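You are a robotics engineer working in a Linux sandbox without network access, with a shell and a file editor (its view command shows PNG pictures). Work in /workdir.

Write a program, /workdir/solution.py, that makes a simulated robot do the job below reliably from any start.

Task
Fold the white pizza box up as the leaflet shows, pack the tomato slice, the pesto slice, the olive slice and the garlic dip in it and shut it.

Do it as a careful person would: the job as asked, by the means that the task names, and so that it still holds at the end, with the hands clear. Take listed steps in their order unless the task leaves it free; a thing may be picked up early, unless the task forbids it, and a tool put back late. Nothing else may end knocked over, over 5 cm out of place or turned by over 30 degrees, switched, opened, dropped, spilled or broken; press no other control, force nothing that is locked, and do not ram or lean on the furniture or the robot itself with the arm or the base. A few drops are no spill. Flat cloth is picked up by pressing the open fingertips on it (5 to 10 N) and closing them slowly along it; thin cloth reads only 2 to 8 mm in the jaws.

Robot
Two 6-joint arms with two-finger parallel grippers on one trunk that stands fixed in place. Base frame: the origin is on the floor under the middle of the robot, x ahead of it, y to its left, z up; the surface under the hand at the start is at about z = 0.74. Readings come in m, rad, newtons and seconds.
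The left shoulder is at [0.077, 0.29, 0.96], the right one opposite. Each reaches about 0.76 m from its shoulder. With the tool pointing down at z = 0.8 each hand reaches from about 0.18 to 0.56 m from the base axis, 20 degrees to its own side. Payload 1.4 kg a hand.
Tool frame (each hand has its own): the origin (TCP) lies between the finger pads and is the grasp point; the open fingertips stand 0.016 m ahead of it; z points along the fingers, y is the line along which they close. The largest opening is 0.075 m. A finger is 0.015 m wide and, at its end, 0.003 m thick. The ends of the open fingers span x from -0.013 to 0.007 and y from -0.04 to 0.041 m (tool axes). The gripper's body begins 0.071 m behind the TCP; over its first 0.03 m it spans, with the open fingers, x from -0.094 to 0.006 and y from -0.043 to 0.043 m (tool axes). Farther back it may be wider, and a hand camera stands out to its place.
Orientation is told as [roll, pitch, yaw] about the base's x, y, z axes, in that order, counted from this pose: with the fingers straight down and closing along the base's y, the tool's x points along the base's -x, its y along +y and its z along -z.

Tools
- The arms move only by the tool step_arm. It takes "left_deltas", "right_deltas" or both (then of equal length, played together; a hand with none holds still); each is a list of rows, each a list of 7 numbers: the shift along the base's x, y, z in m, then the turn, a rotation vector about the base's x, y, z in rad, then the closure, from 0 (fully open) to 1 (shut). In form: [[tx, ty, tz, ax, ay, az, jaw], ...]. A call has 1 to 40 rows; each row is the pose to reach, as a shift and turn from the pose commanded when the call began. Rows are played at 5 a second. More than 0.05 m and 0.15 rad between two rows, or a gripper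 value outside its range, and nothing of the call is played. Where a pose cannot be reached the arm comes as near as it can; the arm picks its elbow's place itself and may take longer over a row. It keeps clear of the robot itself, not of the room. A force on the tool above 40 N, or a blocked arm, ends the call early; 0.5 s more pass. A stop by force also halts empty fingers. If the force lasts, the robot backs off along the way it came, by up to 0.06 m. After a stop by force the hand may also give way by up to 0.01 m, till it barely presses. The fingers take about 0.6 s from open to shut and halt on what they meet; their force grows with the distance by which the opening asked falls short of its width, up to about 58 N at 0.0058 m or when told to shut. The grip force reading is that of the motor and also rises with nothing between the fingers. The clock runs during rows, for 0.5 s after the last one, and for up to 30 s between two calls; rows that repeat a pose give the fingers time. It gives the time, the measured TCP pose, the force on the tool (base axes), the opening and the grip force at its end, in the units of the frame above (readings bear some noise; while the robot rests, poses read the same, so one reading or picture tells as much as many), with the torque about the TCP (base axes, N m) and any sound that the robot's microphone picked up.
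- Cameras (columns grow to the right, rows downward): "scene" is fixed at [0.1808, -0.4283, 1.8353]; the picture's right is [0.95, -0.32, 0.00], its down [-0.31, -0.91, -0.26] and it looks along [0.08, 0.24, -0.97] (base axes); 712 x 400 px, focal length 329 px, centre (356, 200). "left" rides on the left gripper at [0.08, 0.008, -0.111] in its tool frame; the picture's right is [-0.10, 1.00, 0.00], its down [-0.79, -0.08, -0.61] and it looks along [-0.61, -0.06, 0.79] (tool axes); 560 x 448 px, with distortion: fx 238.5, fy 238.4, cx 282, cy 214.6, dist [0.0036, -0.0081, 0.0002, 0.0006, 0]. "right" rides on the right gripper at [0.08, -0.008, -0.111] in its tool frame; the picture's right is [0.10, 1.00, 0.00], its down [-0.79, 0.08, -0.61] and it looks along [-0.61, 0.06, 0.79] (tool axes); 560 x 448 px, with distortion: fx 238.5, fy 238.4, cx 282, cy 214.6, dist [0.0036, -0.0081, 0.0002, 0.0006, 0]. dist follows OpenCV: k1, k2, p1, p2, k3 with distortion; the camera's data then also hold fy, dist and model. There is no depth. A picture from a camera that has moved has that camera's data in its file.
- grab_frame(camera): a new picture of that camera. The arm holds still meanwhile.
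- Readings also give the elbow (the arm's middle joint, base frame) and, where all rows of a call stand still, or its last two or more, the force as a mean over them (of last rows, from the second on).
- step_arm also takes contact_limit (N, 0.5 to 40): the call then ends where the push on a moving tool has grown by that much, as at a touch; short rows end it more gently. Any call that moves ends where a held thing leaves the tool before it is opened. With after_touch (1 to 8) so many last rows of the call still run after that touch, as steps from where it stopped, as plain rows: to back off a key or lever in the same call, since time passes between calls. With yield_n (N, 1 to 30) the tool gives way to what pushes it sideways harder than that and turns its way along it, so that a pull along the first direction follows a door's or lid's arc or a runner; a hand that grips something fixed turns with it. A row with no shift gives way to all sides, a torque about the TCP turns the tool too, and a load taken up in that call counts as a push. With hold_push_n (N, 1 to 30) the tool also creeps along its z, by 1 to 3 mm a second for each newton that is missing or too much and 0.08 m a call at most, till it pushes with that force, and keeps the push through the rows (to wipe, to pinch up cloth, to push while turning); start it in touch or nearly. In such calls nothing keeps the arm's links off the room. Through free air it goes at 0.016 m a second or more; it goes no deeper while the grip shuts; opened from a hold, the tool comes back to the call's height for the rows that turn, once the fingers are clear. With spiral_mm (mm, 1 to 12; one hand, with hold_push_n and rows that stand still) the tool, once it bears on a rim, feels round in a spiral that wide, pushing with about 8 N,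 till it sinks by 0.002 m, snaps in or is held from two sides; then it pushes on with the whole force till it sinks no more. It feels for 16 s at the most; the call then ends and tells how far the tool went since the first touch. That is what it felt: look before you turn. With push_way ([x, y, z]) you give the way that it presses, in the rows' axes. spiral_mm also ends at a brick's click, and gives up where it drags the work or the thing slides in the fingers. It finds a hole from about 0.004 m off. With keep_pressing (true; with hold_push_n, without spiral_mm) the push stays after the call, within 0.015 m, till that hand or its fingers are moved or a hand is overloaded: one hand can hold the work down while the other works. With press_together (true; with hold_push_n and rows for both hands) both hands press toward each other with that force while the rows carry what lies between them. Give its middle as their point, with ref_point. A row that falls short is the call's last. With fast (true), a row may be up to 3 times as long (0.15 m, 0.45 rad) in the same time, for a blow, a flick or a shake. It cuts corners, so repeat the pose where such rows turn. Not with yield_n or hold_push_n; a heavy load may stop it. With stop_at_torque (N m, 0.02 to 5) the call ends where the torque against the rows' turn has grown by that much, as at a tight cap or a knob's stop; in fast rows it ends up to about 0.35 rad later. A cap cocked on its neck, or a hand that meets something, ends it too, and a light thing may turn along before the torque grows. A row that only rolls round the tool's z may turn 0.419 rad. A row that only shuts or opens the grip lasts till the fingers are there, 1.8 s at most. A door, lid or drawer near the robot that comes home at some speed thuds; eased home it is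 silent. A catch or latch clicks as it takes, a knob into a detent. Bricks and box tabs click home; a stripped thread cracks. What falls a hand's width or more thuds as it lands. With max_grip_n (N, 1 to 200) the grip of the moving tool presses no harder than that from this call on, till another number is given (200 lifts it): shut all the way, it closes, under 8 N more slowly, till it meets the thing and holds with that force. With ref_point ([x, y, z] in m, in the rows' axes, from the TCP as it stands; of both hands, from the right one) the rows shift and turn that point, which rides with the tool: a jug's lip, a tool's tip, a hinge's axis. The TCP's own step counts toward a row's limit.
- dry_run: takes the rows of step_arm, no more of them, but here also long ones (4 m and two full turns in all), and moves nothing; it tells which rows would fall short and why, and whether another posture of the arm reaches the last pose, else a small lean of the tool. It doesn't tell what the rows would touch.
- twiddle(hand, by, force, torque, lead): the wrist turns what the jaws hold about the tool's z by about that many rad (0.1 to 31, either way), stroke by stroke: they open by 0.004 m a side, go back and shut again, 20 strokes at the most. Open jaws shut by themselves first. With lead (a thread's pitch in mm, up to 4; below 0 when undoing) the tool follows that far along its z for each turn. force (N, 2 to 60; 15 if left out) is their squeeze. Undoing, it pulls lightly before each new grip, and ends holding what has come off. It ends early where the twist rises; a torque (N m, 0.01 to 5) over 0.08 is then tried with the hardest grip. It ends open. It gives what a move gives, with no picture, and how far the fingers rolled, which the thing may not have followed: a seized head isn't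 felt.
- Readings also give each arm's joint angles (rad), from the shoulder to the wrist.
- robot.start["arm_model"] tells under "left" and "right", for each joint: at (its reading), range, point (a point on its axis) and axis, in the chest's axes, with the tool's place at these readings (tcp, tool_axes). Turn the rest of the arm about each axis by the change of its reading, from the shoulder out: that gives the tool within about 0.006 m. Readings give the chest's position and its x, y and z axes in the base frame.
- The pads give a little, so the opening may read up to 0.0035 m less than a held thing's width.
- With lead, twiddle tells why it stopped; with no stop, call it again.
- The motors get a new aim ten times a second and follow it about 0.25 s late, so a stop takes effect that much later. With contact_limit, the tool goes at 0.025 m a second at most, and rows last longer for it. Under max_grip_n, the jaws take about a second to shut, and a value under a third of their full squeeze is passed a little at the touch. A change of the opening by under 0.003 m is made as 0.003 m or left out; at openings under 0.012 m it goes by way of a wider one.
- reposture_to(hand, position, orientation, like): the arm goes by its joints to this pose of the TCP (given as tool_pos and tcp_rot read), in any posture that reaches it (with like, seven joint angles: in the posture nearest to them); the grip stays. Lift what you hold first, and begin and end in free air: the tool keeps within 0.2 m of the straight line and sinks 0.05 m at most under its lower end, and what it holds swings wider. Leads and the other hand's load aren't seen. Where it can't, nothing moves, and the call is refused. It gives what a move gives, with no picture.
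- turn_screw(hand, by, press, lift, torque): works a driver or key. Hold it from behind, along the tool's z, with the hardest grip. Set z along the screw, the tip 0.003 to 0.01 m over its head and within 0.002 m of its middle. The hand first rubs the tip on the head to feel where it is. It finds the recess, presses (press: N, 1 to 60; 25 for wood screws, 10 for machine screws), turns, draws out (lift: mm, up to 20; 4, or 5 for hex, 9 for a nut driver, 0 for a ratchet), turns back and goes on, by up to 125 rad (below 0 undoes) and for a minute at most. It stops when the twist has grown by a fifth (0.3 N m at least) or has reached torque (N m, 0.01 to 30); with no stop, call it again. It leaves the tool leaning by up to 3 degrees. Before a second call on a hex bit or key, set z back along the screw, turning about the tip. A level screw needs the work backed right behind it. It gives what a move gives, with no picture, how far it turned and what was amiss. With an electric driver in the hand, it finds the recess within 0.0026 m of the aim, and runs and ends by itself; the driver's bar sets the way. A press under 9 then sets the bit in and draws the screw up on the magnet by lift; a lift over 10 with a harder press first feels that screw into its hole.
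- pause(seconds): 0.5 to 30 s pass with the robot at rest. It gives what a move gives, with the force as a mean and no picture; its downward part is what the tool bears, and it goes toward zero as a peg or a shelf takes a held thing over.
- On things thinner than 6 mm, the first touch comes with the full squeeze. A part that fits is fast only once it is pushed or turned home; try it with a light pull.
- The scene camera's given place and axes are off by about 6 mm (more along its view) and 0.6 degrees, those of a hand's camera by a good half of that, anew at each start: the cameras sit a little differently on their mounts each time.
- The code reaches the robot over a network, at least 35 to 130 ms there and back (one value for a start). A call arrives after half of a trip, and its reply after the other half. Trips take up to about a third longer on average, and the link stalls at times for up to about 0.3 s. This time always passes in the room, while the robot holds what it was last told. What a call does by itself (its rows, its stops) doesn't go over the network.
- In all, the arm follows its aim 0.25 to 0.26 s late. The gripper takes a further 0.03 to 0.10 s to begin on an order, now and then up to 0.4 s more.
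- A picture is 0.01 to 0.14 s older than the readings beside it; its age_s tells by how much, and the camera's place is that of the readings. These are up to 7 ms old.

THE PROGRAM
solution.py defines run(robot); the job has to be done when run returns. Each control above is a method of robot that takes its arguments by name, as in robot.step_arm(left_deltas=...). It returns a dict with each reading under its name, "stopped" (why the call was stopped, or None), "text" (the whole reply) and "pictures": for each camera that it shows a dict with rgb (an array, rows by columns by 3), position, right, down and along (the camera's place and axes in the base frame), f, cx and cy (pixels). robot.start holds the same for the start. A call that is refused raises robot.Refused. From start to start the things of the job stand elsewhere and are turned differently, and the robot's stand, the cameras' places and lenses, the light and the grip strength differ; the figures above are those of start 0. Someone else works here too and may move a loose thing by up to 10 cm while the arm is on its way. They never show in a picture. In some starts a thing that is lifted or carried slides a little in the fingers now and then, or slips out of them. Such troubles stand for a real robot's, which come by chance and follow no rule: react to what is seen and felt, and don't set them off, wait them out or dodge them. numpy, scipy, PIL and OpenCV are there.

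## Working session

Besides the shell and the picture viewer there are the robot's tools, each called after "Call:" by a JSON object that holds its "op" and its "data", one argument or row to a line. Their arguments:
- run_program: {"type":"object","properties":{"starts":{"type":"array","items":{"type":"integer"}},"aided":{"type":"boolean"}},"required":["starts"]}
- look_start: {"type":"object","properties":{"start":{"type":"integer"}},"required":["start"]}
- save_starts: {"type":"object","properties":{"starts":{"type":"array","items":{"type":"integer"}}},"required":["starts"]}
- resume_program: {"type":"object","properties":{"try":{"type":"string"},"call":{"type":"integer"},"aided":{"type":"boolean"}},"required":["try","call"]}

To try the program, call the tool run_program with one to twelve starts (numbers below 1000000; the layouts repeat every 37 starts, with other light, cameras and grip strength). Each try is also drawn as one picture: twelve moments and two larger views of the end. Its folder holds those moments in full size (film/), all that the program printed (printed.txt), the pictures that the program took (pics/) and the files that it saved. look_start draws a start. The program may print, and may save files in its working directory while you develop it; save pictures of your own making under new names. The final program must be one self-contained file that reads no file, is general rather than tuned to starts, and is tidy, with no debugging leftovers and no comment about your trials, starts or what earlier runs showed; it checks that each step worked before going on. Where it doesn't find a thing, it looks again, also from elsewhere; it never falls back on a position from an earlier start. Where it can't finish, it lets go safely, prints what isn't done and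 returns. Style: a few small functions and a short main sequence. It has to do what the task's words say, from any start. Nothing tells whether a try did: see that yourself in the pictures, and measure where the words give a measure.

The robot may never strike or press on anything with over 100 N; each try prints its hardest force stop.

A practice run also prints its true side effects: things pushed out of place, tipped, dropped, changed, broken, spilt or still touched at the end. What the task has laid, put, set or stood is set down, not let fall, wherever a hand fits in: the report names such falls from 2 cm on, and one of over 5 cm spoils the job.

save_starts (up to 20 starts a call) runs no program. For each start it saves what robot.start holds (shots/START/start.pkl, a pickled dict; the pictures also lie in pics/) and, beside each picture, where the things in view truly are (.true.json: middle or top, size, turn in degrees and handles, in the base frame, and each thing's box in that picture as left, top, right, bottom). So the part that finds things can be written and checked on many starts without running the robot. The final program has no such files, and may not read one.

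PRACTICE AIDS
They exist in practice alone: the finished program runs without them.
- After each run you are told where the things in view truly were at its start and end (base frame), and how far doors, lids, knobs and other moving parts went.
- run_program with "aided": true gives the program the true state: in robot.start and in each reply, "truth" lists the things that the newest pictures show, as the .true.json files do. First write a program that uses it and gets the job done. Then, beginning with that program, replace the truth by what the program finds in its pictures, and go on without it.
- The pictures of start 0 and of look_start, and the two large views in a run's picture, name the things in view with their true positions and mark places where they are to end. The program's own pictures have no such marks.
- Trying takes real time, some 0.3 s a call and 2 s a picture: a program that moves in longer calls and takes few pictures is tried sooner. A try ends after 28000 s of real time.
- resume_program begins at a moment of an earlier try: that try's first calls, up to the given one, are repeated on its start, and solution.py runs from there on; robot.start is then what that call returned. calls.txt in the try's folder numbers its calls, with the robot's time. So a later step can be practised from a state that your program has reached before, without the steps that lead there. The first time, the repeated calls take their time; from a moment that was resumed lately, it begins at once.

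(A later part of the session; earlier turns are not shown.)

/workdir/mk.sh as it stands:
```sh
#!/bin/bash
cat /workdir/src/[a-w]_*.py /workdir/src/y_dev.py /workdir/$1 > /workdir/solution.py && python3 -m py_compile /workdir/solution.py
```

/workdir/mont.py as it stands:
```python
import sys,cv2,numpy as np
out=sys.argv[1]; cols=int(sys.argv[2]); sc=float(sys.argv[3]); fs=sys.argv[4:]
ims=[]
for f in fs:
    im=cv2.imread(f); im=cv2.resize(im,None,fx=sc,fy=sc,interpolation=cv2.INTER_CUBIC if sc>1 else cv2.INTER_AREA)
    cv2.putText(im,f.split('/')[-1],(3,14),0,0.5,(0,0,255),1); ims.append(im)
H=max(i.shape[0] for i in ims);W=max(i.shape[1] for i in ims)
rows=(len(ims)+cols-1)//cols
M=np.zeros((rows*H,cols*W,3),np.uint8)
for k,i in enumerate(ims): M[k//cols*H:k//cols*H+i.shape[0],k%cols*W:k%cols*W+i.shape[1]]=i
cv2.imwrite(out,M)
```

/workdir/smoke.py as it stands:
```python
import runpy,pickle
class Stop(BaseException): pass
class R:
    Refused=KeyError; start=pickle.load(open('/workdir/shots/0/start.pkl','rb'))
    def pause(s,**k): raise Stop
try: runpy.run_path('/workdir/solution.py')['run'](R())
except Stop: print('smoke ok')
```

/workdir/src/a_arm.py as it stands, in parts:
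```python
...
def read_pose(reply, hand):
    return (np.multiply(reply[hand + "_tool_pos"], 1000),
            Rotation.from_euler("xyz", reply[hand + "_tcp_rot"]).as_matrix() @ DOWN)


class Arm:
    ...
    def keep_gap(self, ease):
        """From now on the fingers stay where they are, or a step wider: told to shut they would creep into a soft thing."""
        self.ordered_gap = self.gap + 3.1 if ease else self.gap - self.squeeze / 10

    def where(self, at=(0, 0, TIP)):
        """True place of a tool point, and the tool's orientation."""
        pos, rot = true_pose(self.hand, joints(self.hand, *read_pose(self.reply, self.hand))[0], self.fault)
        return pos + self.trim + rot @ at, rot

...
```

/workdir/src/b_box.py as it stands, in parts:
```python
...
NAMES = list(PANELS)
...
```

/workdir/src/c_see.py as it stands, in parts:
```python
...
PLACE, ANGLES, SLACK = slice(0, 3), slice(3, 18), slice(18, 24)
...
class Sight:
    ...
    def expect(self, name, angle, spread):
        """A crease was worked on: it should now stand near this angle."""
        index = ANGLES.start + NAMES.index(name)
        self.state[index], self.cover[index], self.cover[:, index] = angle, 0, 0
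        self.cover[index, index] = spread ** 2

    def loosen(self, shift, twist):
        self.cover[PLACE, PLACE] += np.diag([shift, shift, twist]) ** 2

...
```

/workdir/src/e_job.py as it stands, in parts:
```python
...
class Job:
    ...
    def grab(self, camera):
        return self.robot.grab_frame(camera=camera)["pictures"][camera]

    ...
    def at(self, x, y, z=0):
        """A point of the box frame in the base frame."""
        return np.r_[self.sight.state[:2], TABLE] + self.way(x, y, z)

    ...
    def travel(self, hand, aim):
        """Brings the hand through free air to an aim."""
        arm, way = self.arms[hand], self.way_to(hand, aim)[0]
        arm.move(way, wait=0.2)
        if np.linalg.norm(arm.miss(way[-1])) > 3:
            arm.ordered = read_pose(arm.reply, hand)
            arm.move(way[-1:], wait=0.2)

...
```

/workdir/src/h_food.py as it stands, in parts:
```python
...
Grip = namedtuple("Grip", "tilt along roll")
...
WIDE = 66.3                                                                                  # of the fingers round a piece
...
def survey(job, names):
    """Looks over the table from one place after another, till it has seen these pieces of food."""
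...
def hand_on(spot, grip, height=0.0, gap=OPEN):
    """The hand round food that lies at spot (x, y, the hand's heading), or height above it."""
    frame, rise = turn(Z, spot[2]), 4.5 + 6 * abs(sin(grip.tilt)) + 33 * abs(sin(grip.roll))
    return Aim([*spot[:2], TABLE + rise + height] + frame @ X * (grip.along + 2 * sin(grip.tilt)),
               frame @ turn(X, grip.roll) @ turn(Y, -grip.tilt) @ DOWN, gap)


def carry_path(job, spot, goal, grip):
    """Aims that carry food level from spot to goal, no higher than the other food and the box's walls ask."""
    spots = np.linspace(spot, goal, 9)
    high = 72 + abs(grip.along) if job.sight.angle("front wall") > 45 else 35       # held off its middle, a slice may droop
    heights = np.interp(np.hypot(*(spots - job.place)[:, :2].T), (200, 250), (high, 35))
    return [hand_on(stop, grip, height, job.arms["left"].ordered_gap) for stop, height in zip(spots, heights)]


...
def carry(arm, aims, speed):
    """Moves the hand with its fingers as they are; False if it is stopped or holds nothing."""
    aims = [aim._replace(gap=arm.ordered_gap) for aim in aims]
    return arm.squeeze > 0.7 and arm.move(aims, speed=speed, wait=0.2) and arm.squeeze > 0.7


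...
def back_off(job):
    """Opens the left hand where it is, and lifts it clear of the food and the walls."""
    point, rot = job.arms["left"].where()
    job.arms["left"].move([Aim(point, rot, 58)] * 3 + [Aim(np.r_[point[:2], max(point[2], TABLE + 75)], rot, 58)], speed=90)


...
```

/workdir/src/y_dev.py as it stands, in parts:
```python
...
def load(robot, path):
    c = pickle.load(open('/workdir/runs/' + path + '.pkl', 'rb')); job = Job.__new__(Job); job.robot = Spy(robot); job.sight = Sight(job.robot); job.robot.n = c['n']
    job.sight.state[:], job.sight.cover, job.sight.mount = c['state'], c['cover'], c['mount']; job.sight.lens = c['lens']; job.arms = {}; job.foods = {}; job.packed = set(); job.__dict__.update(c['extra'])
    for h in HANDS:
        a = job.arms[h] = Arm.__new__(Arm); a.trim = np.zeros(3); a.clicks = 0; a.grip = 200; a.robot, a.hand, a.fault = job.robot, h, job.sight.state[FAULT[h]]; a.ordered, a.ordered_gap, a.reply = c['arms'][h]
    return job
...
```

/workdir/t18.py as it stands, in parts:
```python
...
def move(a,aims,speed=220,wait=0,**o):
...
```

```bash
cd /workdir && sed -n 88,93p runs/090_start25/calls.txt; echo; tail -4 runs/091_start25/calls.txt; cut -c1-600 runs/091_start25/printed.txt | head -20; awk '{printf "%s:%s%s ",$1,$2,($4=="grab_frame"?"g":"")}' runs/090_start25/calls.txt | tr ' ' '\n' | sed -n 610,758p | tr '\n' ' '; ls runs/090_start25/pics | grep png | tail -45 | tr '\n' ' '
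```

```text
88 207.5 s grab_frame
89 208.8 s step_arm
90 209.8 s step_arm
91 209.9 s grab_frame
92 211.6 s step_arm
93 215.8 s step_arm

89 200.1 s step_arm
90 200.9 s step_arm
91 206.9 s step_arm
92 207.9 s step_arm
pes 0.31 moved [-1.6  1.8] err [-4.1  5.2] pes 0.31 moved [-1.4 -0.2] err [-5.5  5. ] (15, 0, 0) gap 42.4/4.0
down 42.4/4.1 gar 0.28 moved [-1.4 -0.1] err [-6.   5.7] gar 0.22 moved [-0.3  0.1] err [-6.3  5.8] (30, 0, 0) gap 50.2/7.2
down 50.2/7.6 oli 0.28 moved [-3.1 -2.1] err [-5.   4.3] oli 0.26 moved [-1.3 -0.1] err [-6.3  4.2] (15, 0, 0) gap 43.5/3.3
down 43.5/3.4 slid [70.   0.8  0. ] [71.3 -3.1 -1. ] | g12/0 F0,0,0 box355,-214,1 
tom 0.29 moved [ 1.8 -1.8] err [-2.6  1.2] tom 0.28 moved [-0.5  1.1] err [-3.1  2.4] (15, 0, 0) gap 41.6/4.7
down 41.6/5.0 == clear_table call 92 t 208
========================================================================================================================================================================================================================================================================================================================================================================================================================================================================================================================================================================================================================
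610:1538.3 611:1538.4g 612:1540.5 613:1542.0 614:1543.4 615:1552.0 616:1556.2 617:1558.2 618:1559.8 619:1562.4 620:1562.5g 621:1565.1 622:1566.1 623:1566.1g 624:1571.5 625:1577.6 626:1577.7g 627:1578.9 628:1581.2 629:1582.7 630:1584.4 631:1584.5g 632:1587.5 633:1594.1 634:1598.5 635:1599.9 636:1606.0 637:1611.3 638:1612.2 639:1612.3g 640:1618.5 641:1618.6g 642:1624.4 643:1629.3 644:1629.4g 645:1631.2 646:1632.2 647:1632.3g 648:1634.7 649:1639.1 650:1639.2g 651:1643.6 652:1644.7 653:1645.6 654:1645.8g 655:1647.7 656:1648.9 657:1650.9 658:1651.9 659:1658.0 660:1659.0 661:1659.1g 662:1667.3 663:1667.4g 664:1668.6 665:1669.6 666:1669.9g 667:1671.5 668:1675.7 669:1675.8g 670:1680.3 671:1681.3 672:1682.3 673:1682.4g 674:1684.4 675:1685.6 676:1687.8 677:1688.9 678:1694.6 679:1694.7g 680:1702.0 681:1702.0g 682:1703.3 683:1704.5 684:1704.6g 685:1706.2 686:1710.8 687:1710.9g 688:1715.3 689:1716.7 690:1722.2 691:1723.2 692:1723.3g 693:1730.4 694:1730.5g 695:1731.8 696:1731.8g 697:1733.5 698:1738.3 699:1738.4g 700:1741.4 701:1742.6 702:1742.7g 703:1744.8 704:1746.0 705:1748.2 706:1749.2 707:1753.1 708:1753.2g 709:1758.9 710:1759.0g 711:1760.2 712:1760.3g 713:1761.9 714:1766.1 715:1766.2g 716:1770.6 717:1771.6 718:1771.7g 719:1774.8g 720:1776.8 721:1778.0 722:1780.2 723:1781.4 724:1786.9 725:1787.0g 726:1793.3 727:1798.5 728:1798.6g 729:1799.9 730:1802.1 731:1803.5 732:1809.3 733:1815.7 734:1816.7 735:1817.5 736:1818.3 737:1819.1 738:1819.9 739:1821.1 740:1821.9 741:1822.7 742:1823.4 743:1824.2 744:1825.0 745:1826.2 746:1827.6 747:1832.9 748:1835.1 749:1836.9 750:1838.9 751:1847.5 752:1848.7 753:1853.7 754:1859.6 755:1859.7g 756:1866.7 757:1866.7g 758:1876.6 628_right.png 630_right.png 640_right.png 642_right.png 644_right.png 652_right.png 654_right.png 656_right.png 665_right.png 667_right.png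 670_right.png 679_right.png 682_right.png 685_left.png 690_right.png 698_right.png 700_right.png 704_left.png 707_left.png 710_left.png 714_left.png 721_left.png 723_left.png 726_left.png 729_left.png 733_left.png 739_left.png 741_left.png 744_left.png 748_left.png 753_left.png 755_left.png 757_left.png 760_left.png 763_left.png 769_left.png 771_left.png 773_left.png 776_left.png 779_left.png 780_left.png 786_left.png 789_left.png 817_right.png 819_right.png 
```

```bash
cd /workdir && P=runs/090_start25/pics; python3 mont.py v/m.png 5 0.55 $P/{723,726,729,733,739,741,744,748,753,755,757,760,763,769,771,773,776,779,780,786}_left.png
```

```text
(no output)
```

View /workdir/v/m.png

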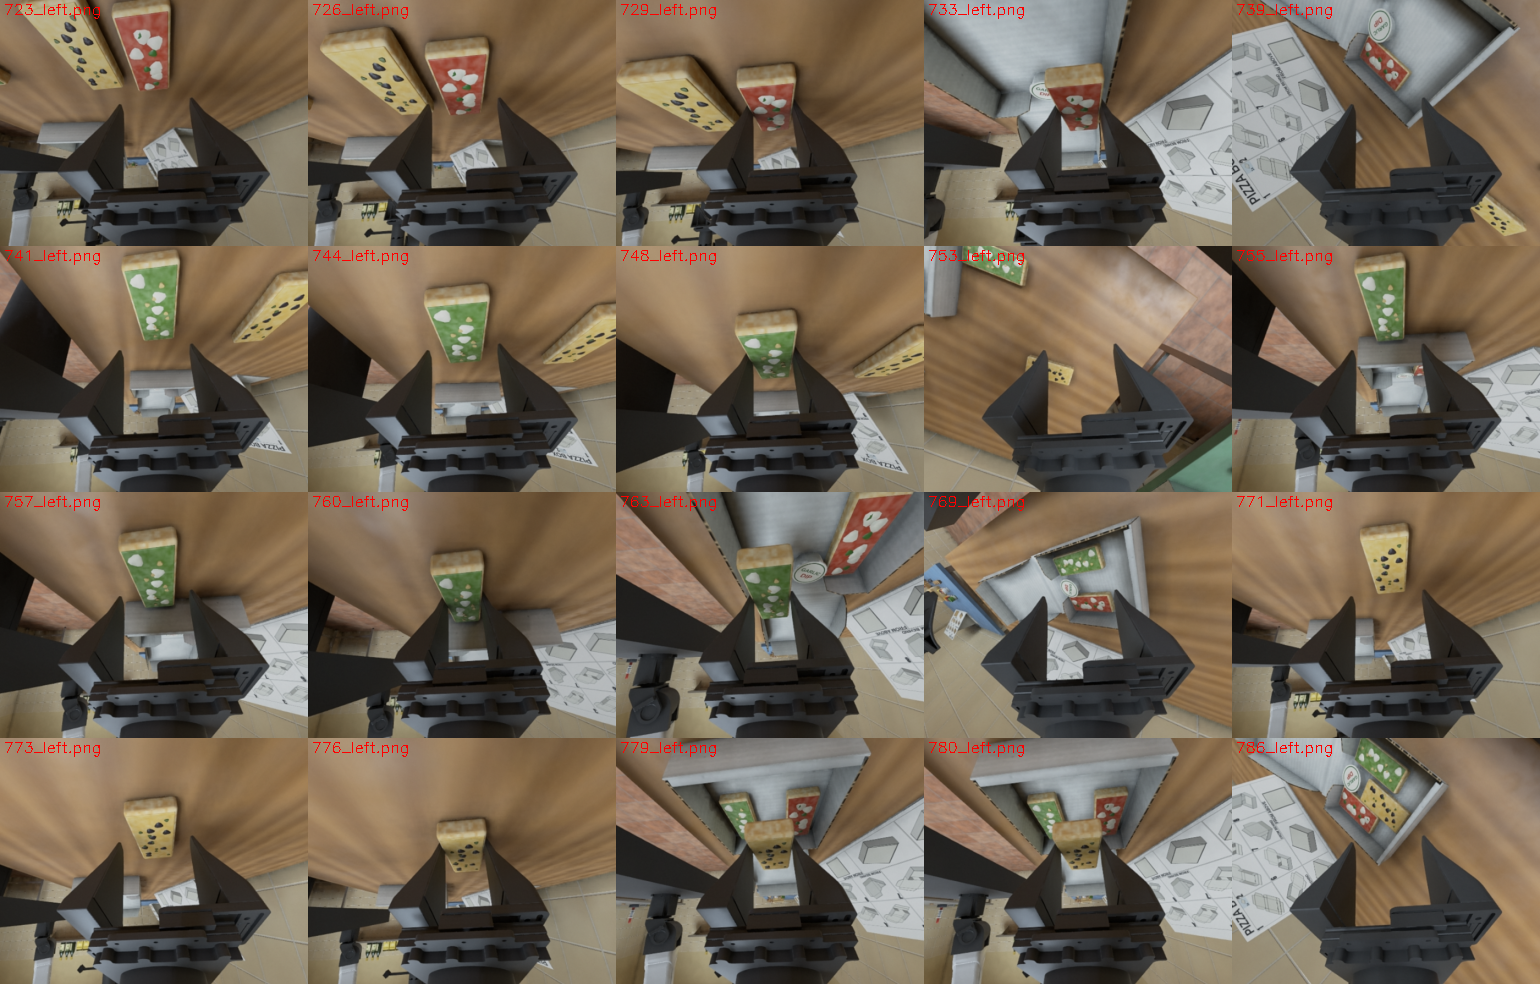

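```bash
cd /workdir && cat > solution.py <<'E'
def run(robot):
    s = robot.start
    print({k: v for k, v in s.items() if k in ('time', 'left_finger_gap', 'left_grip_force', 'left_force', 'stopped', 'heard', 'left_tool_pos')})
    r = robot.pause(seconds=0.5)
    print({k: v for k, v in r.items() if k in ('time', 'left_finger_gap', 'left_grip_force', 'left_force', 'stopped', 'heard', 'left_tool_pos')})
    r = robot.grab_frame(camera='left')
    print([t for t in r.get('truth') or [] if 'slice' in t['name']])
    print('=' * 2600)
E
sed -n 92,100p runs/090_start25/calls.txt
```

```text
92 211.6 s step_arm
93 215.8 s step_arm
94 215.8 s grab_frame
95 220.3 s step_arm
96 221.4 s step_arm
97 222.6 s step_arm
98 224.8 s step_arm
99 225.7 s step_arm
100 231.7 s step_arm
```

Call:
{"op": "resume_program", "data": {
  "try": "090_start25",
  "call": 686,
  "aided": true
}}

```text
start 25: the program ran to its end; ended at 1712 s after 2 calls; force stops 1, the hardest at 40 N; side effects: order slice2 is still touched; picture: runs/092_start25/film.png
truly, at the start (base frame, m): white pizza box middle [0.355, -0.214, 0.741], turned -179.0 degrees; tomato slice middle [0.233, 0.076, 0.749], turned -18.0 degrees; white pizza box inside top [0.355, -0.216, 0.743], turned -179.0 degrees; pesto slice middle [0.42, 0.182, 0.749], turned -128.0 degrees; olive slice middle [0.503, 0.031, 0.749], turned -111.0 degrees; garlic dip middle [0.606, 0.141, 0.751], turned 11.0 degrees; white pizza box inner wall middle [0.352, -0.032, 0.741], turned to -0.0 degrees (shut 90.0, open 0.0); white pizza box wall top middle [0.353, -0.061, 0.741], turned to -0.0 degrees (shut 90.0, open 0.0); white pizza box right side middle [0.237, -0.216, 0.741], turned to 0.0 degrees (shut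 90.0, open 0.0); white pizza box front wall middle [0.353, -0.091, 0.741], turned to -0.0 degrees (shut 90.0, open 0.0); white pizza box right front ear middle [0.235, -0.093, 0.741], turned to -0.0 degrees (shut 90.0, open 0.0); white pizza box right back ear middle [0.238, -0.338, 0.741], turned to 0.0 degrees (shut 90.0, open 0.0); white pizza box left front ear middle [0.471, -0.09, 0.741], turned to -0.0 degrees (shut 90.0, open 0.0); white pizza box back wall middle [0.356, -0.338, 0.741], turned to -0.0 degrees (shut 90.0, open 0.0); white pizza box left side middle [0.473, -0.213, 0.741], turned to 0.0 degrees (shut 90.0, open 0.0); white pizza box left back ear middle [0.474, -0.335, 0.741], turned to 0.0 degrees (shut 90.0, open 0.0)
truly, at the end (base frame, m): white pizza box middle [0.377, -0.092, 0.741], turned -177.0 degrees; tomato slice middle [0.431, -0.12, 0.752], turned 3.0 degrees; white pizza box inside top [0.377, -0.094, 0.743], turned -177.0 degrees; pesto slice middle [0.328, 0.249, 0.749], turned -168.0 degrees; olive slice middle [0.484, 0.248, 0.749], turned -168.0 degrees; garlic dip middle [0.383, -0.161, 0.754], turned -26.0 degrees; white pizza box lid flap middle [0.391, -0.405, 0.845], turned to 81.0 degrees (shut 90.0, open 0.0); white pizza box right lid wing middle [0.301, -0.324, 0.813], turned to 92.8 degrees (shut 90.0, open 0.0); white pizza box lid middle [0.387, -0.324, 0.792], turned to -1.5 degrees (shut 90.0, open 0.0); white pizza box left lid wing middle [0.476, -0.316, 0.813], turned to 85.9 degrees (shut 90.0, open 0.0); white pizza box front wall middle [0.373, 0.005, 0.768], turned to 89.6 degrees (shut 90.0, open 0.0); white pizza box wall top middle [0.373, 0.002, 0.795], turned to 77.8 degrees (shut 90.0, open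 0.0); white pizza box inner wall middle [0.373, -0.002, 0.77], turned to 101.2 degrees (shut 90.0, open 0.0); white pizza box right back ear middle [0.318, -0.187, 0.769], turned to 91.4 degrees (shut 90.0, open 0.0); white pizza box back wall middle [0.382, -0.213, 0.751], turned to 21.4 degrees (shut 90.0, open 0.0); white pizza box left back ear middle [0.444, -0.182, 0.769], turned to 90.8 degrees (shut 90.0, open 0.0)
truly, parts that move: white pizza box inner wall turns from 90 (shut) to 0 (open) degrees: -0 at the start, -0.1 to 121.7 on the way, 101.2 at the end; white pizza box wall top turns from 90 (shut) to 0 (open) degrees: -0 at the start, -0.1 to 79.9 on the way, 77.8 at the end; white pizza box right side turns from 90 (shut) to 0 (open) degrees: 0 at the start, 0 to 142.4 on the way, 88.6 at the end; white pizza box front wall turns from 90 (shut) to 0 (open) degrees: -0 at the start, -0.1 to 90.5 on the way, 89.6 at the end; white pizza box right front ear turns from 90 (shut) to 0 (open) degrees: -0 at the start, -13.1 to 143.9 on the way, 89.6 at the end; white pizza box right back ear turns from 90 (shut) to 0 (open) degrees: 0 at the start, -13.4 to 154.5 on the way, 91.4 at the end; white pizza box left front ear turns from 90 (shut) to 0 (open) degrees: -0 at the start, -22.3 to 148.1 on the way, 89.6 at the end; white pizza box back wall turns from 90 (shut) to 0 (open) degrees: -0 at the start, -0.3 to 21.4 on the way, 21.4 at the end
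================================================================================================================================================================================================================================================================================================================================================================================================================================================================================================================================================================================================================================================================================================================================================================================================================================================================================================================================================================================================================================================================================================================================================================================================================================================================================================================================================================================================================================================================================================================================================================================================================================================================================================================================================================================================================================================================================================================================================================================================================================================================================================================================================================================================================================================================================================================================================================================================================================================================================================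===================================================================================================
```

```bash
cd /workdir && cut -c1-900 runs/092_start25/printed.txt | head -3; ls runs/092_start25 runs/092_start25/pics | head -20; P=runs/090_start25/pics; cat $P/748_left.json | tr -d '\n ' | cut -c1-600; echo; cat $P/753_left.json | tr -d '\n ' | cut -c1-600
```

```text
{'stopped': None, 'time': 1710.8, 'left_tool_pos': [0.3239, 0.2571, 0.7576], 'left_force': [-0.3, 1.0, 2.3], 'left_finger_gap': 0.0432, 'left_grip_force': 3.2}
{'stopped': None, 'time': 1711.9, 'left_tool_pos': [0.3239, 0.2571, 0.7576], 'left_force': [-0.9, 0.9, 2.9], 'left_finger_gap': 0.0432, 'left_grip_force': 3.1}
[{'name': 'tomato slice', 'centre': [0.431, -0.12, 0.752], 'size': [0.05, 0.115, 0.018], 'yaw': 3.0, 'tilt': 0, 'foot_top_z': [0.743, 0.761]}, {'name': 'pesto slice', 'centre': [0.328, 0.249, 0.749], 'size': [0.05, 0.115, 0.018], 'yaw': -168.0, 'tilt': 0, 'foot_top_z': [0.74, 0.758]}, {'name': 'olive slice', 'centre': [0.484, 0.248, 0.749], 'size': [0.05, 0.115, 0.018], 'yaw': -168.0, 'tilt': 0, 'foot_top_z': [0.74, 0.758]}]
runs/092_start25:
calls.txt
film
film.png
pics
printed.txt
solution.py

runs/092_start25/pics:
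750_left.json
750_left.png
{"position":[0.3015,0.3802,0.8142],"right":[0.9854,0.1591,0.0599],"down":[0.006,-0.3851,0.9229],"along":[0.1698,-0.9091,-0.3803],"f":238.5,"cx":282.0,"cy":214.6,"fy":238.4,"dist":[0.0036,-0.0081,0.0002,0.0006,0],"model":"radial","age_s":0.118}

{"position":[0.3142,0.2456,1.0472],"right":[-0.5065,0.8621,-0.0161],"down":[0.7802,0.4661,0.4171],"along":[0.3671,0.1986,-0.9087],"f":238.5,"cx":282.0,"cy":214.6,"fy":238.4,"dist":[0.0036,-0.0081,0.0002,0.0006,0],"model":"radial","age_s":0.096}
```

```bash
cd /workdir && cat > x21.py <<'E'
STOP = 0
def run(robot):
    job = load(robot, '091_start25/ck_clear_table'); r = job.robot.pause(seconds=0.5)
    for h, a in job.arms.items(): a.reply, a.ordered = r, read_pose(r, h)
    arm = job.arms['left']; arm.ordered_gap = 0; arm.grip = 4.6
    s = job.sight; s.state[PLACE] = (377, -92, 3); s.loosen(2, 1)
    for n in NAMES[1:]: s.expect(n, {'back wall': 21, 'lid': -1, 'flap': 81, 'wall top': 78, 'inner wall': 101}.get(n, 90), 1)
    job.foods = {'pesto slice': np.array([325, 252, 12.]), 'olive slice': np.array([482, 252, 12.])}
    name = 'pesto slice'; grip = Grip(30, 0, 0); p, rot = arm.where(); spot = (p[0], p[1] + 1, -78)
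    over = np.r_[job.at(-55 + 1.4, -28)[:2], job.yaw - 90]
    arm.keep_gap(False); job.grab('left')
    ok = carry(arm, carry_path(job, spot, over, grip), 150); print('carried', ok, arm.gap, arm.squeeze, arm.where()[0], arm.reply['text'][-300:])
    job.grab('left'); print(job.robot.T[name])
    if not ok: back_off(job); survey(job, [name]); print(job.robot.T[name])
    print('=' * 2600)
E
./mk.sh x21.py; python3 smoke.py
```

```text
smoke ok
```

Call:
{"op": "resume_program", "data": {
  "try": "090_start25",
  "call": 686,
  "aided": true
}}

```text
start 25: the program ran to its end; ended at 1717 s after 4 calls; force stops 0; side effects: order slice2 is still touched; picture: runs/093_start25/film.png
truly, at the start (base frame, m): white pizza box middle [0.355, -0.214, 0.741], turned -179.0 degrees; tomato slice middle [0.233, 0.076, 0.749], turned -18.0 degrees; white pizza box inside top [0.355, -0.216, 0.743], turned -179.0 degrees; pesto slice middle [0.42, 0.182, 0.749], turned -128.0 degrees; olive slice middle [0.503, 0.031, 0.749], turned -111.0 degrees; garlic dip middle [0.606, 0.141, 0.751], turned 11.0 degrees; white pizza box inner wall middle [0.352, -0.032, 0.741], turned to -0.0 degrees (shut 90.0, open 0.0); white pizza box wall top middle [0.353, -0.061, 0.741], turned to -0.0 degrees (shut 90.0, open 0.0); white pizza box right side middle [0.237, -0.216, 0.741], turned to 0.0 degrees (shut 90.0, open 0.0); white pizza box front wall middle [0.353, -0.091, 0.741], turned to -0.0 degrees (shut 90.0, open 0.0); white pizza box right front ear middle [0.235, -0.093, 0.741], turned to -0.0 degrees (shut 90.0, open 0.0); white pizza box right back ear middle [0.238, -0.338, 0.741], turned to 0.0 degrees (shut 90.0, open 0.0); white pizza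 box left front ear middle [0.471, -0.09, 0.741], turned to -0.0 degrees (shut 90.0, open 0.0); white pizza box back wall middle [0.356, -0.338, 0.741], turned to -0.0 degrees (shut 90.0, open 0.0); white pizza box left side middle [0.473, -0.213, 0.741], turned to 0.0 degrees (shut 90.0, open 0.0); white pizza box left back ear middle [0.474, -0.335, 0.741], turned to 0.0 degrees (shut 90.0, open 0.0)
truly, at the end (base frame, m): white pizza box middle [0.377, -0.092, 0.741], turned -177.0 degrees; tomato slice middle [0.431, -0.12, 0.752], turned 3.0 degrees; white pizza box inside top [0.377, -0.094, 0.743], turned -177.0 degrees; pesto slice middle [0.328, -0.124, 0.825], turned -178.0 degrees; garlic dip middle [0.383, -0.161, 0.754], turned -26.0 degrees; white pizza box right side middle [0.285, -0.096, 0.768], turned to 88.6 degrees (shut 90.0, open 0.0); white pizza box right back ear middle [0.318, -0.187, 0.769], turned to 91.4 degrees (shut 90.0, open 0.0); white pizza box wall top middle [0.373, 0.002, 0.795], turned to 77.8 degrees (shut 90.0, open 0.0); white pizza box inner wall middle [0.373, -0.002, 0.77], turned to 101.2 degrees (shut 90.0, open 0.0); white pizza box back wall middle [0.382, -0.213, 0.751], turned to 21.4 degrees (shut 90.0, open 0.0); white pizza box left back ear middle [0.444, -0.182, 0.769], turned to 90.8 degrees (shut 90.0, open 0.0); white pizza box lid flap middle [0.391, -0.405, 0.845], turned to 81.0 degrees (shut 90.0, open 0.0); white pizza box left side middle [0.469, -0.088, 0.768], turned to 88.6 degrees (shut 90.0, open 0.0); white pizza box right lid wing middle [0.301, -0.324, 0.813], turned to 92.8 degrees (shut 90.0, open 0.0); white pizza box lid middle [0.387, -0.324, 0.792], turned to -1.5 degrees (shut 90.0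, open 0.0); white pizza box left lid wing middle [0.476, -0.316, 0.813], turned to 85.9 degrees (shut 90.0, open 0.0)
truly, parts that move: white pizza box inner wall turns from 90 (shut) to 0 (open) degrees: -0 at the start, -0 to 101.2 on the way, 101.2 at the end; white pizza box wall top turns from 90 (shut) to 0 (open) degrees: -0 at the start, -0 to 77.8 on the way, 77.8 at the end; white pizza box right side turns from 90 (shut) to 0 (open) degrees: 0 at the start, 0 to 88.6 on the way, 88.6 at the end; white pizza box front wall turns from 90 (shut) to 0 (open) degrees: -0 at the start, -0 to 89.6 on the way, 89.6 at the end; white pizza box right front ear turns from 90 (shut) to 0 (open) degrees: -0 at the start, -0 to -0 on the way, -0 at the end; white pizza box right back ear turns from 90 (shut) to 0 (open) degrees: 0 at the start, 0 to 91.4 on the way, 91.4 at the end; white pizza box left front ear turns from 90 (shut) to 0 (open) degrees: -0 at the start, -0 to -0 on the way, -0 at the end; white pizza box back wall turns from 90 (shut) to 0 (open) degrees: -0 at the start, -0 to 21.4 on the way, 21.4 at the end
==================================================================================================================================================================================================================================================================================================================================================================================================================================================================================================================================================================================================================================================================================================================================================================================================================================================================================================================================================================================================================================================================================================================================================================================================================================================================================================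=================================================================================================================================================================================================================================================================================================================================================================================================================================================================================================================================================================================================================================================================================================================================================================================================================================================================================================================================================================================================================================================================================================================================================================================================================================================================================================
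```

```bash
cd /workdir && grep -v "^====" runs/093_start25/printed.txt | cut -c1-700
```

```text
carried True 43.2 3.4 [ 325.2 -122.3  819.1] _joint angles: [-0.37, 0.089, 0.0, 1.834, 1.255, 1.545, -0.354]
right_elbow: [0.101, -0.3159, 1.2229]
left joints allow a turn about the tool's z of: [1.571, -2.618]
chest position: [0.0, -0.0, 0.96]
chest axes: [[1.0, 0.0, 0.0], [0.0, 1.0, 0.0], [0.0, 0.0, 1.0]]
stops so far: 1, the hardest at 40 N
{'name': 'pesto slice', 'centre': [0.328, -0.124, 0.825], 'size': [0.05, 0.115, 0.018], 'yaw': -178.0, 'tilt': 1, 'foot_top_z': [0.815, 0.835]}
```

```bash
cd /workdir && sed -i 's/r = job.robot.pause(seconds=0.5)/r = robot.start/' x21.py && ./mk.sh x21.py; python3 smoke.py; P=runs/090_start25/pics; for n in 755 757 760; do cat $P/${n}_left.json | tr -d '\n ' | cut -c1-140; echo; done; python3 mont.py v/m.png 3 1 $P/{748,753,757}_left.png
```

```text
{"position":[0.311,0.195,0.8775],"right":[0.9962,0.0666,0.0551],"down":[-0.0276,-0.36,0.9325],"along":[0.082,-0.9305,-0.3568],"f":238.5,"cx"

{"position":[0.3123,0.1956,0.8408],"right":[0.9961,0.0651,0.0588],"down":[-0.0317,-0.3581,0.9331],"along":[0.0819,-0.9314,-0.3547],"f":238.5

{"position":[0.3147,0.1937,0.818],"right":[0.9965,0.0621,0.0573],"down":[-0.0313,-0.3594,0.9327],"along":[0.0784,-0.9311,-0.3561],"f":238.5,
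Traceback (most recent call last):
  File "/workdir/smoke.py", line 6, in <module>
    try: runpy.run_path('/workdir/solution.py')['run'](R())
         ~~~~~~~~~~~~~~~~~~~~~~~~~~~~~~~~~~~~~~~~~~~~~^^^^^
  File "/workdir/solution.py", line 1735, in run
    arm.keep_gap(False); job.grab('left')
                         ~~~~~~~~^^^^^^^^
  File "/workdir/solution.py", line 757, in grab
    return self.robot.grab_frame(camera=camera)["pictures"][camera]
           ~~~~~~~~~~~~~~~~~~~~~^^^^^^^^^^^^^^^
  File "/workdir/solution.py", line 1679, in call
    r = getattr(s.r, k)(**kw); s.n += 1; s.upd(r)
        ~~~~~~~^^^^^^^^
AttributeError: 'R' object has no attribute 'grab_frame'
```

Call:
{"op": "resume_program", "data": {
  "try": "090_start25",
  "call": 686,
  "aided": true
}}

```text
start 25: the program ran to its end; ended at 1754 s after 20 calls; force stops 0; side effects: order slice2 broken; picture: runs/094_start25/film.png
truly, at the start (base frame, m): white pizza box middle [0.355, -0.214, 0.741], turned -179.0 degrees; tomato slice middle [0.233, 0.076, 0.749], turned -18.0 degrees; white pizza box inside top [0.355, -0.216, 0.743], turned -179.0 degrees; pesto slice middle [0.42, 0.182, 0.749], turned -128.0 degrees; olive slice middle [0.503, 0.031, 0.749], turned -111.0 degrees; garlic dip middle [0.606, 0.141, 0.751], turned 11.0 degrees; white pizza box inner wall middle [0.352, -0.032, 0.741], turned to -0.0 degrees (shut 90.0, open 0.0); white pizza box wall top middle [0.353, -0.061, 0.741], turned to -0.0 degrees (shut 90.0, open 0.0); white pizza box right side middle [0.237, -0.216, 0.741], turned to 0.0 degrees (shut 90.0, open 0.0); white pizza box front wall middle [0.353, -0.091, 0.741], turned to -0.0 degrees (shut 90.0, open 0.0); white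 pizza box right front ear middle [0.235, -0.093, 0.741], turned to -0.0 degrees (shut 90.0, open 0.0); white pizza box right back ear middle [0.238, -0.338, 0.741], turned to 0.0 degrees (shut 90.0, open 0.0); white pizza box left front ear middle [0.471, -0.09, 0.741], turned to -0.0 degrees (shut 90.0, open 0.0); white pizza box back wall middle [0.356, -0.338, 0.741], turned to -0.0 degrees (shut 90.0, open 0.0); white pizza box left side middle [0.473, -0.213, 0.741], turned to 0.0 degrees (shut 90.0, open 0.0); white pizza box left back ear middle [0.474, -0.335, 0.741], turned to 0.0 degrees (shut 90.0, open 0.0)
truly, at the end (base frame, m): white pizza box middle [0.377, -0.092, 0.741], turned -177.0 degrees; tomato slice middle [0.431, -0.12, 0.752], turned 3.0 degrees; white pizza box inside top [0.377, -0.094, 0.743], turned -177.0 degrees; pesto slice middle [0.333, -0.041, 0.783], turned -177.0 degrees; olive slice middle [0.484, 0.248, 0.749], turned -168.0 degrees; garlic dip middle [0.383, -0.161, 0.754], turned -26.0 degrees; white pizza box wall top middle [0.373, 0.002, 0.795], turned to 77.8 degrees (shut 90.0, open 0.0); white pizza box lid flap middle [0.391, -0.405, 0.845], turned to 81.0 degrees (shut 90.0, open 0.0); white pizza box right side middle [0.285, -0.096, 0.768], turned to 88.6 degrees (shut 90.0, open 0.0); white pizza box right lid wing middle [0.301, -0.324, 0.813], turned to 92.8 degrees (shut 90.0, open 0.0); white pizza box inner wall middle [0.373, -0.002, 0.77], turned to 101.2 degrees (shut 90.0, open 0.0); white pizza box front wall middle [0.373, 0.005, 0.768], turned to 89.6 degrees (shut 90.0, open 0.0); white pizza box right back ear middle [0.318, -0.187, 0.769], turned to 91.4 degrees (shut 90.0, open 0.0); white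 pizza box lid middle [0.387, -0.324, 0.792], turned to -1.6 degrees (shut 90.0, open 0.0); white pizza box left side middle [0.469, -0.088, 0.768], turned to 88.6 degrees (shut 90.0, open 0.0); white pizza box left back ear middle [0.444, -0.182, 0.769], turned to 90.8 degrees (shut 90.0, open 0.0)
truly, parts that move: white pizza box inner wall turns from 90 (shut) to 0 (open) degrees: -0 at the start, -0 to 101.2 on the way, 101.2 at the end; white pizza box wall top turns from 90 (shut) to 0 (open) degrees: -0 at the start, -0 to 77.8 on the way, 77.8 at the end; white pizza box right side turns from 90 (shut) to 0 (open) degrees: 0 at the start, 0 to 88.6 on the way, 88.6 at the end; white pizza box front wall turns from 90 (shut) to 0 (open) degrees: -0 at the start, -0 to 89.6 on the way, 89.6 at the end; white pizza box right front ear turns from 90 (shut) to 0 (open) degrees: -0 at the start, -0 to -0 on the way, -0 at the end; white pizza box right back ear turns from 90 (shut) to 0 (open) degrees: 0 at the start, 0 to 91.4 on the way, 91.4 at the end; white pizza box left front ear turns from 90 (shut) to 0 (open) degrees: -0 at the start, -0 to -0 on the way, -0 at the end; white pizza box back wall turns from 90 (shut) to 0 (open) degrees: -0 at the start, -0 to 21.4 on the way, 21.4 at the end
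================================================================================================================================================================================================================================================================================================================================================================================================================================================================================================================================================================================================================================================================================================================================================================================================================================================================================================================================================================================================================================================================================================================================================================================================================================================================================================================================================================================================================================================================================================================================================================================================================================================================================================================================================================================================================================================================================================================================================================================================================================================================================================================================================================================================================================================================================================================================================================================================================================================================================================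===================================================================================================
```

```bash
cd /workdir && grep -v "^====" runs/094_start25/printed.txt | cut -c1-700; cat runs/094_start25/calls.txt | tail -5
```

```text
carried False 42.9 0.2 [ 324.8 -123.   819. ] _joint angles: [-0.37, 0.089, 0.0, 1.834, 1.255, 1.545, -0.354]
right_elbow: [0.101, -0.3159, 1.2229]
left joints allow a turn about the tool's z of: [1.571, -2.618]
chest position: [0.0, -0.0, 0.96]
chest axes: [[1.0, 0.0, 0.0], [0.0, 1.0, 0.0], [0.0, 0.0, 1.0]]
stops so far: 1, the hardest at 40 N
{'name': 'pesto slice', 'centre': [0.333, -0.041, 0.783], 'size': [0.05, 0.115, 0.018], 'yaw': -177.0, 'tilt': 34, 'foot_top_z': [0.743, 0.822]}
{'name': 'pesto slice', 'centre': [0.333, -0.041, 0.783], 'size': [0.05, 0.115, 0.018], 'yaw': -177.0, 'tilt': 34, 'foot_top_z': [0.743, 0.822]}
702 1746.0 s grab_frame
703 1748.4 s step_arm
704 1748.4 s grab_frame
705 1754.0 s step_arm
706 1754.1 s grab_frame
```

View /workdir/v/m.png

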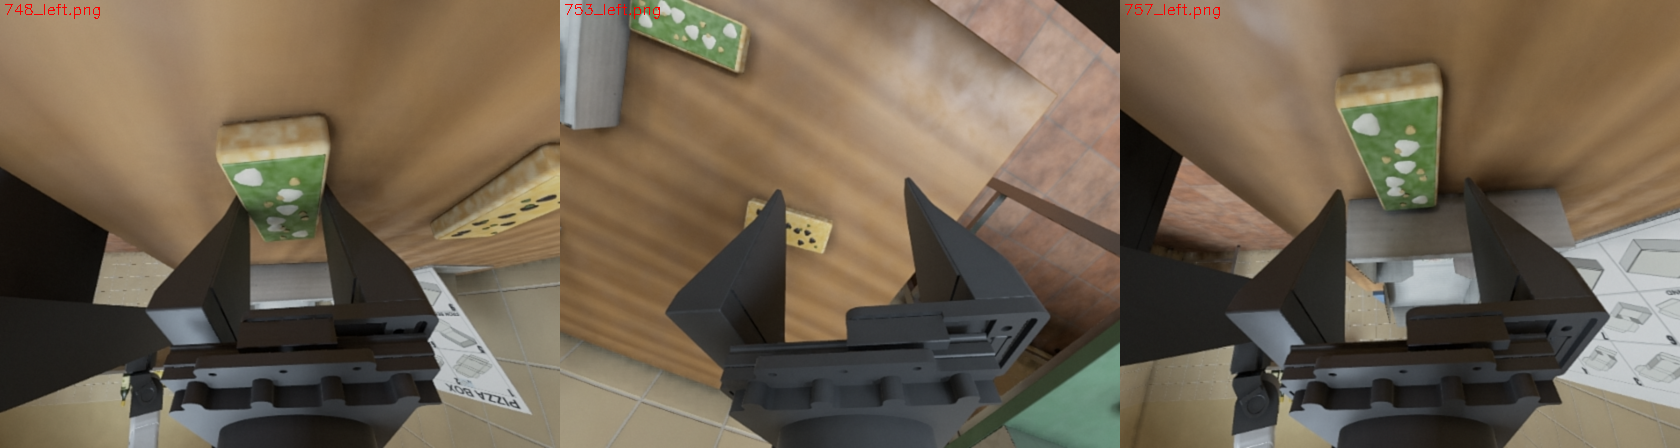

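```bash
cd /workdir && python3 - <<'E'
import glob,re
tot={};lost=[]
for f in sorted(glob.glob('runs/0[6-8]*/printed.txt')):
    t=open(f).read(); t=re.sub(r'\{see[^}]*\} ','',t)
    ms=list(re.finditer(r'(tom|pes|oli|gar) [-\d.]+ moved \[[^\]]*\] err \[[^\]]*\] (\([^)]*\)) gap ([\d.]+)/([\d.]+)\n',t))
    for m in ms:
        nxt=t[m.end():m.end()+90]
        tot[m.group(1)]=tot.get(m.group(1),0)+1
        if not re.match(r'(alike [\d.]+ )?down',nxt) : lost.append((f[5:-12],m.groups(),nxt.replace('\n',' / ')))
print(tot)
for l in lost[-45:]: print(l)
E
```

```text
{'oli': 195, 'tom': 176, 'gar': 166, 'pes': 168}
('079_start42', ('tom', '(30, 0, 0)', '43.5', '3.0'), '   seek left 19/75 -> 22/74 [0.4 1.7 2.2] / down 43.5/3.6   in box 0.26 pull [-1.9  2.1] tru')
('079_start42', ('oli', '(30, -24, 0)', '40.1', '7.4'), '   seek left 70/235 -> 72/236 [-0.1 -2.4 -0.4] / down 40.1/6.9   in box 0.23 pull [-2.7  0.1')
('079_start43', ('oli', '(30, -24, 0)', '42.9', '4.0'), '   seek left 66/207 -> 69/205 [ 2.  -0.4  0.4] / down 42.9/3.7   in box 0.24 pull [-3.7 -4.5')
('079_start46', ('oli', '(30, -24, 0)', '40.6', '6.8'), '   seek left 73/213 -> 71/213 [-0.5 -2.2  0.1] / down 40.6/6.9   in box 0.25 pull [-1.1 -1.8')
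('079_start47', ('gar', '(30, 0, 0)', '50.5', '7.1'), '   seek left 48/142 -> 48/141 [ 3.6 -4.1  0.3] / down 50.5/7.6   in box 0.35 pull [-2.2  3.6')
('079_start47', ('pes', '(30, 0, 0)', '40.3', '6.4'), 'pes 0.13 moved [ 3.1 -0.2] err [-10.5   3.1] pes 0.13 moved [0.4 0.8] err [-10.    3.9] (3')
('079_start50', ('gar', '(30, 0, 0)', '50.0', '8.4'), '   seek left 48/138 -> 47/138 [ 3.3 -1.6 -0.1] / down 50.0/9.2   in box 0.33 pull [-1.4  3.6')
('079_start50', ('tom', '(30, 0, 0)', '42.7', '3.6'), '   seek left 25/77 -> 25/78 [ 2.3 -1.   0.1] / down 42.7/3.7   in box 0.25 pull [-1.7  0.5] ')
('079_start54', ('gar', '(30, 0, 0)', '50.5', '5.8'), '   seek left 52/143 -> 54/141 [-1.1 -1.2  0.3] / down 49.7/46.1   in box 0.34 pull [-0.6  0.')
('079_start54', ('oli', '(30, -24, 0)', '42.9', '3.5'), '   seek left 86/227 -> 86/228 [-0.9 -2.5 -0.1] / down 42.7/3.9   in box 0.23 pull [-0.5 -2.4')
('081_start40', ('oli', '(30, -24, 0)', '39.6', '6.5'), '   seek left 81/232 -> 82/232 [ 0.4 -3.6 -0.2] / down 42.8/2.6   in box 0.22 pull [-1.7  0.6')
('081_start43', ('gar', '(30, 0, 0)', '50.2', '6.6'), '   seek left 47/138 -> 62/139 [ 2.8 -4.7 -0.1] / down 50.2/6.6   in box 0.35 pull [-1.9 -0.3')
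('081_start43', ('oli', '(30, -24, 0)', '43.7', '2.8'), '   seek left 79/219 -> 77/220 [ 1.6 -2.7  0.3] / down 43.7/3.1   in box 0.22 pull [-2.1 -4.7')
('081_start44', ('gar', '(15, 0, 0)', '50.0', '7.3'), 'gar 0.27 moved [1.1 1.3] err [8.8 3.5] gar 0.26 moved [0.1 0.2] err [8.9 3.7] (15, 0, 0) g')
('081_start44', ('oli', '(30, -24, 0)', '42.8', '4.0'), '   seek left 73/205 -> 89/205 [ 0.5 -2.   0. ] / down 42.5/3.3   in box 0.23 pull [-2.1 -2.4')
('081_start48', ('oli', '(30, -24, 0)', '42.3', '4.9'), '   seek left 74/208 -> 74/208 [-0.9 -1.9 -0. ] / down 42.0/4.1   in box 0.13 pull [ 4.7 -4.3')
('081_start49', ('gar', '(30, 0, 0)', '50.2', '6.5'), '   seek left 41/138 -> 44/139 [-2.  -2.9 -0.2] / down 50.2/6.3   in box 0.33 pull [-0.4  0.7')
('081_start49', ('pes', '(30, 0, 0)', '41.8', '4.6'), '   seek left 30/84 -> 29/83 [-0.1  0.3 -1.6] / down 41.8/5.5   in box 0.30 pull [ 0.2 -3.6] ')
('081_start49', ('oli', '(30, -24, 0)', '43.2', '3.4'), '   seek left 14/202 -> 23/60 [  -8.  -122.9    1.8] / down 43.2/3.1 MISHAP the box has been ')
('081_start53', ('tom', '(15, 0, 0)', '43.6', '2.7'), 'tom 0.26 moved [0.5 2.1] err [ 0.9 -1.1] tom 0.27 moved [-1.   0.1] err [-0.1 -1. ] (15, 0')
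('081_start53', ('oli', '(30, -24, 0)', '41.3', '5.2'), '   seek left 69/195 -> 61/194 [-0.1 -3.   0.1] / down 41.3/5.2   in box 0.29 pull [-4.1 -1.2')
('087_start74', ('oli', '(30, -24, 0)', '44.1', '2.4'), '   seek left 64/177 -> 64/178 [ 1.2 -1.1 -0.1] / down 44.1/2.8   in box 0.18 pull [-0.1 -1.7')
('087_start77', ('oli', '(15, 0, 0)', '42.1', '4.3'), 'gar 0.28 moved [ 3. -1.] err [ 1.2 -6.1] gar 0.25 moved [0.1 0.2] err [ 1.3 -5.8] (30, 0, ')
('087_start77', ('oli', '(30, -24, 0)', '41.1', '5.6'), '   seek left 54/172 -> 55/174 [ 0.6 -2.7 -0.2] / down 41.1/5.4   in box 0.23 pull [-2.8  0.1')
('087_start79', ('oli', '(30, -24, 0)', '41.6', '4.5'), '   seek left 53/177 -> 60/182 [-0.1 -3.1 -0.7] / down 41.6/4.8   in box 0.25 pull [-3.8 -3.2')
('087_start83', ('oli', '(30, -24, 0)', '40.5', '6.8'), '   seek left 63/176 -> 63/176 [-0.8 -0.7 -0. ] / down 40.5/7.7   in box 0.19 pull [ 0.8 -1.4')
('087_start86', ('oli', '(30, -24, 0)', '43.4', '2.8'), '   seek left 59/179 -> 59/176 [ 0.9 -2.  -0.1] / down 43.4/2.9   in box 0.24 pull [-0.6 -3.3')
('087_start91', ('oli', '(15, 0, 0)', '43.5', '3.6'), 'oli 0.26 moved [-1.5  1.7] err [-4.4  7.2] oli 0.23 moved [-0.5  0.2] err [-4.9  7.4] (15,')
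('087_start91', ('oli', '(30, -24, 0)', '42.4', '3.8'), '   seek left 66/180 -> 68/183 [-2.6 -2.7 -0.5] / down 42.3/3.3   in box -0.04 pull [-21.5 -5')
('087_start92', ('tom', '(0, 0, 0)', '41.8', '4.7'), 'tom 0.28 moved [-0.1 -0.4] err [ 3.3 -3.1] tom 0.28 moved [-0.1 -0.5] err [ 3.2 -3.6] (0, ')
('087_start93', ('pes', '(15, 0, 0)', '42.9', '4.0'), 'pes 0.27 moved [0.5 0.3] err [-1.6  4. ] pes 0.27 moved [ 1.3 -1.3] err [-0.3  2.7] (15, 0')
('087_start93', ('oli', '(30, -24, 0)', '41.8', '4.9'), '   seek left 58/177 -> 59/178 [ 0.2 -1.6 -0.3] / down 41.8/4.5   in box 0.20 pull [-4.2 -0.5')
('089_start117', ('gar', '(30, 0, 0)', '50.0', '10.7'), '[! 557  14 (left hand): LEFT] gar 0.23 moved [-0.7 -1.5] err [ 9.1 -8.1] gar 0.25 moved [ ')
('089_start118', ('oli', '(30, -24, 0)', '42.9', '3.2'), '   seek left 70/192 -> 82/192 [-0.9 -2.2 -0.2] / alike 0.95 down 42.9/3.2   in box 0.24 pull')
('089_start125', ('gar', '(30, 0, 0)', '50.2', '7.0'), '   seek left 46/141 -> 45/141 [ 0.2 -4.3 -0. ] / down 50.2/6.9   in box 0.35 pull [-3.7 -0.8')
('089_start125', ('oli', '(30, -24, 0)', '41.6', '5.1'), '   seek left 71/207 -> 71/205 [ 0.5 -4.1 -0. ] / alike 0.98 down 41.6/5.1   in box 0.23 pull')
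('089_start126', ('oli', '(30, -24, 0)', '42.8', '3.9'), '   seek left 60/167 -> 60/167 [ 0.8 -0.7 -0.1] / alike 0.95 down 42.8/4.1   in box 0.24 pull')
('089_start130', ('gar', '(30, 0, 0)', '50.0', '10.7'), '[! 445  7 (left hand): LEFT] gar 0.26 moved [-0.1 -1.7] err [-2.3  2.5] gar 0.23 moved [ 0')
('089_start130', ('gar', '(30, 0, 0)', '50.2', '6.6'), '   seek left 53/141 -> 56/140 [-0.6 -4.6 -0.1] / down 50.2/6.4   in box 0.32 pull [-1.1  0.9')
('089_start130', ('tom', '(30, 0, 0)', '41.8', '4.2'), '   seek left 27/77 -> 29/81 [-0.1  3.1  2.6] / down 41.8/4.3   in box 0.27 pull [-0.1 -1.3] ')
('089_start130', ('oli', '(30, -24, 0)', '43.3', '2.8'), '   seek left 58/179 -> 61/179 [ 1.2 -2.8  0.1] / alike 0.28 down 43.3/2.6 MISHAP the olive s')
('089_start130', ('oli', '(30, -24, 0)', '42.7', '3.7'), 'oli 0.27 moved [-0.2 -4.5] err [0.1 2.7] oli 0.26 moved [-0.6 -1. ] err [-0.5  1.7] (30, -')
('089_start130', ('oli', '(30, -24, 0)', '42.7', '3.8'), '   seek left 59/178 -> 62/178 [ 1.5 -1.7  0.2] / alike 0.95 down 42.7/3.3   in box 0.24 pull')
('089_start89', ('oli', '(30, -24, 0)', '43.6', '3.3'), '   seek left 64/190 -> 57/186 [ 0.4 -2.   0.8] / alike 0.92 down 43.6/2.9   in box 0.23 pull')
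('089_start91', ('tom', '(30, 0, 0)', '43.7', '3.3'), 'tom 0.23 moved [0.4 0.1] err [-3.7  8.3] tom 0.04 moved [ 43.3 -35.7] err [-1.4  7.6] tom ')
```

```bash
cd /workdir && grep -ho "down [0-9.]*/0\.[0-6]" runs/0[6-8]*/printed.txt | head; cat > x22.py <<'E'
def run(robot):
    job = load(robot, '091_start25/ck_clear_table'); r = job.robot.pause(seconds=0.5)
    for h, a in job.arms.items(): a.reply, a.ordered = r, read_pose(r, h)
    arm = job.arms['left']; arm.ordered_gap = 0; arm.grip = 4.6
    s = job.sight; s.state[PLACE] = (377, -92, 3); s.loosen(2, 1)
    for n in NAMES[1:]: s.expect(n, {'back wall': 21, 'lid': -1, 'flap': 81, 'wall top': 78, 'inner wall': 101}.get(n, 90), 1)
    job.foods = {'pesto slice': np.array([325, 252, 12.]), 'olive slice': np.array([482, 252, 12.])}
    grip = Grip(30, 0, 0); p, rot = arm.where(); spot = (p[0], p[1] + 1, -78); arm.keep_gap(False)
    for name, h in (('pesto slice', H1), ('olive slice', H2)):
        if name[0] == 'o':
            spot = (483, 251, -78); job.travel('left', hand_on(spot, grip, 60))
            arm.move([hand_on(spot, grip, height, WIDE) for height in (21, 0)], speed=60, wait=0.2)
            arm.move([hand_on(spot, grip, 0, 0)], wait=2.4, grip=4.6); arm.keep_gap(False)
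        carry(arm, [hand_on(spot, grip, h)], 90); job.grab('left'); print(job.robot.T[name], arm.gap, arm.squeeze)
        arm.move([hand_on(spot, grip, h, 60)] * 4); job.grab('left'); print(job.robot.T[name], arm.reply.get('heard'))
    print('=' * 2600)
H1, H2 = 72, 56
E
./mk.sh x22.py; python3 smoke.py
```

```text
down 0.0/0.1
down 42.3/0.1
down 41.4/0.1
down 41.3/0.1
down 40.9/0.3
down 40.9/0.0
down 39.9/0.2
smoke ok
```

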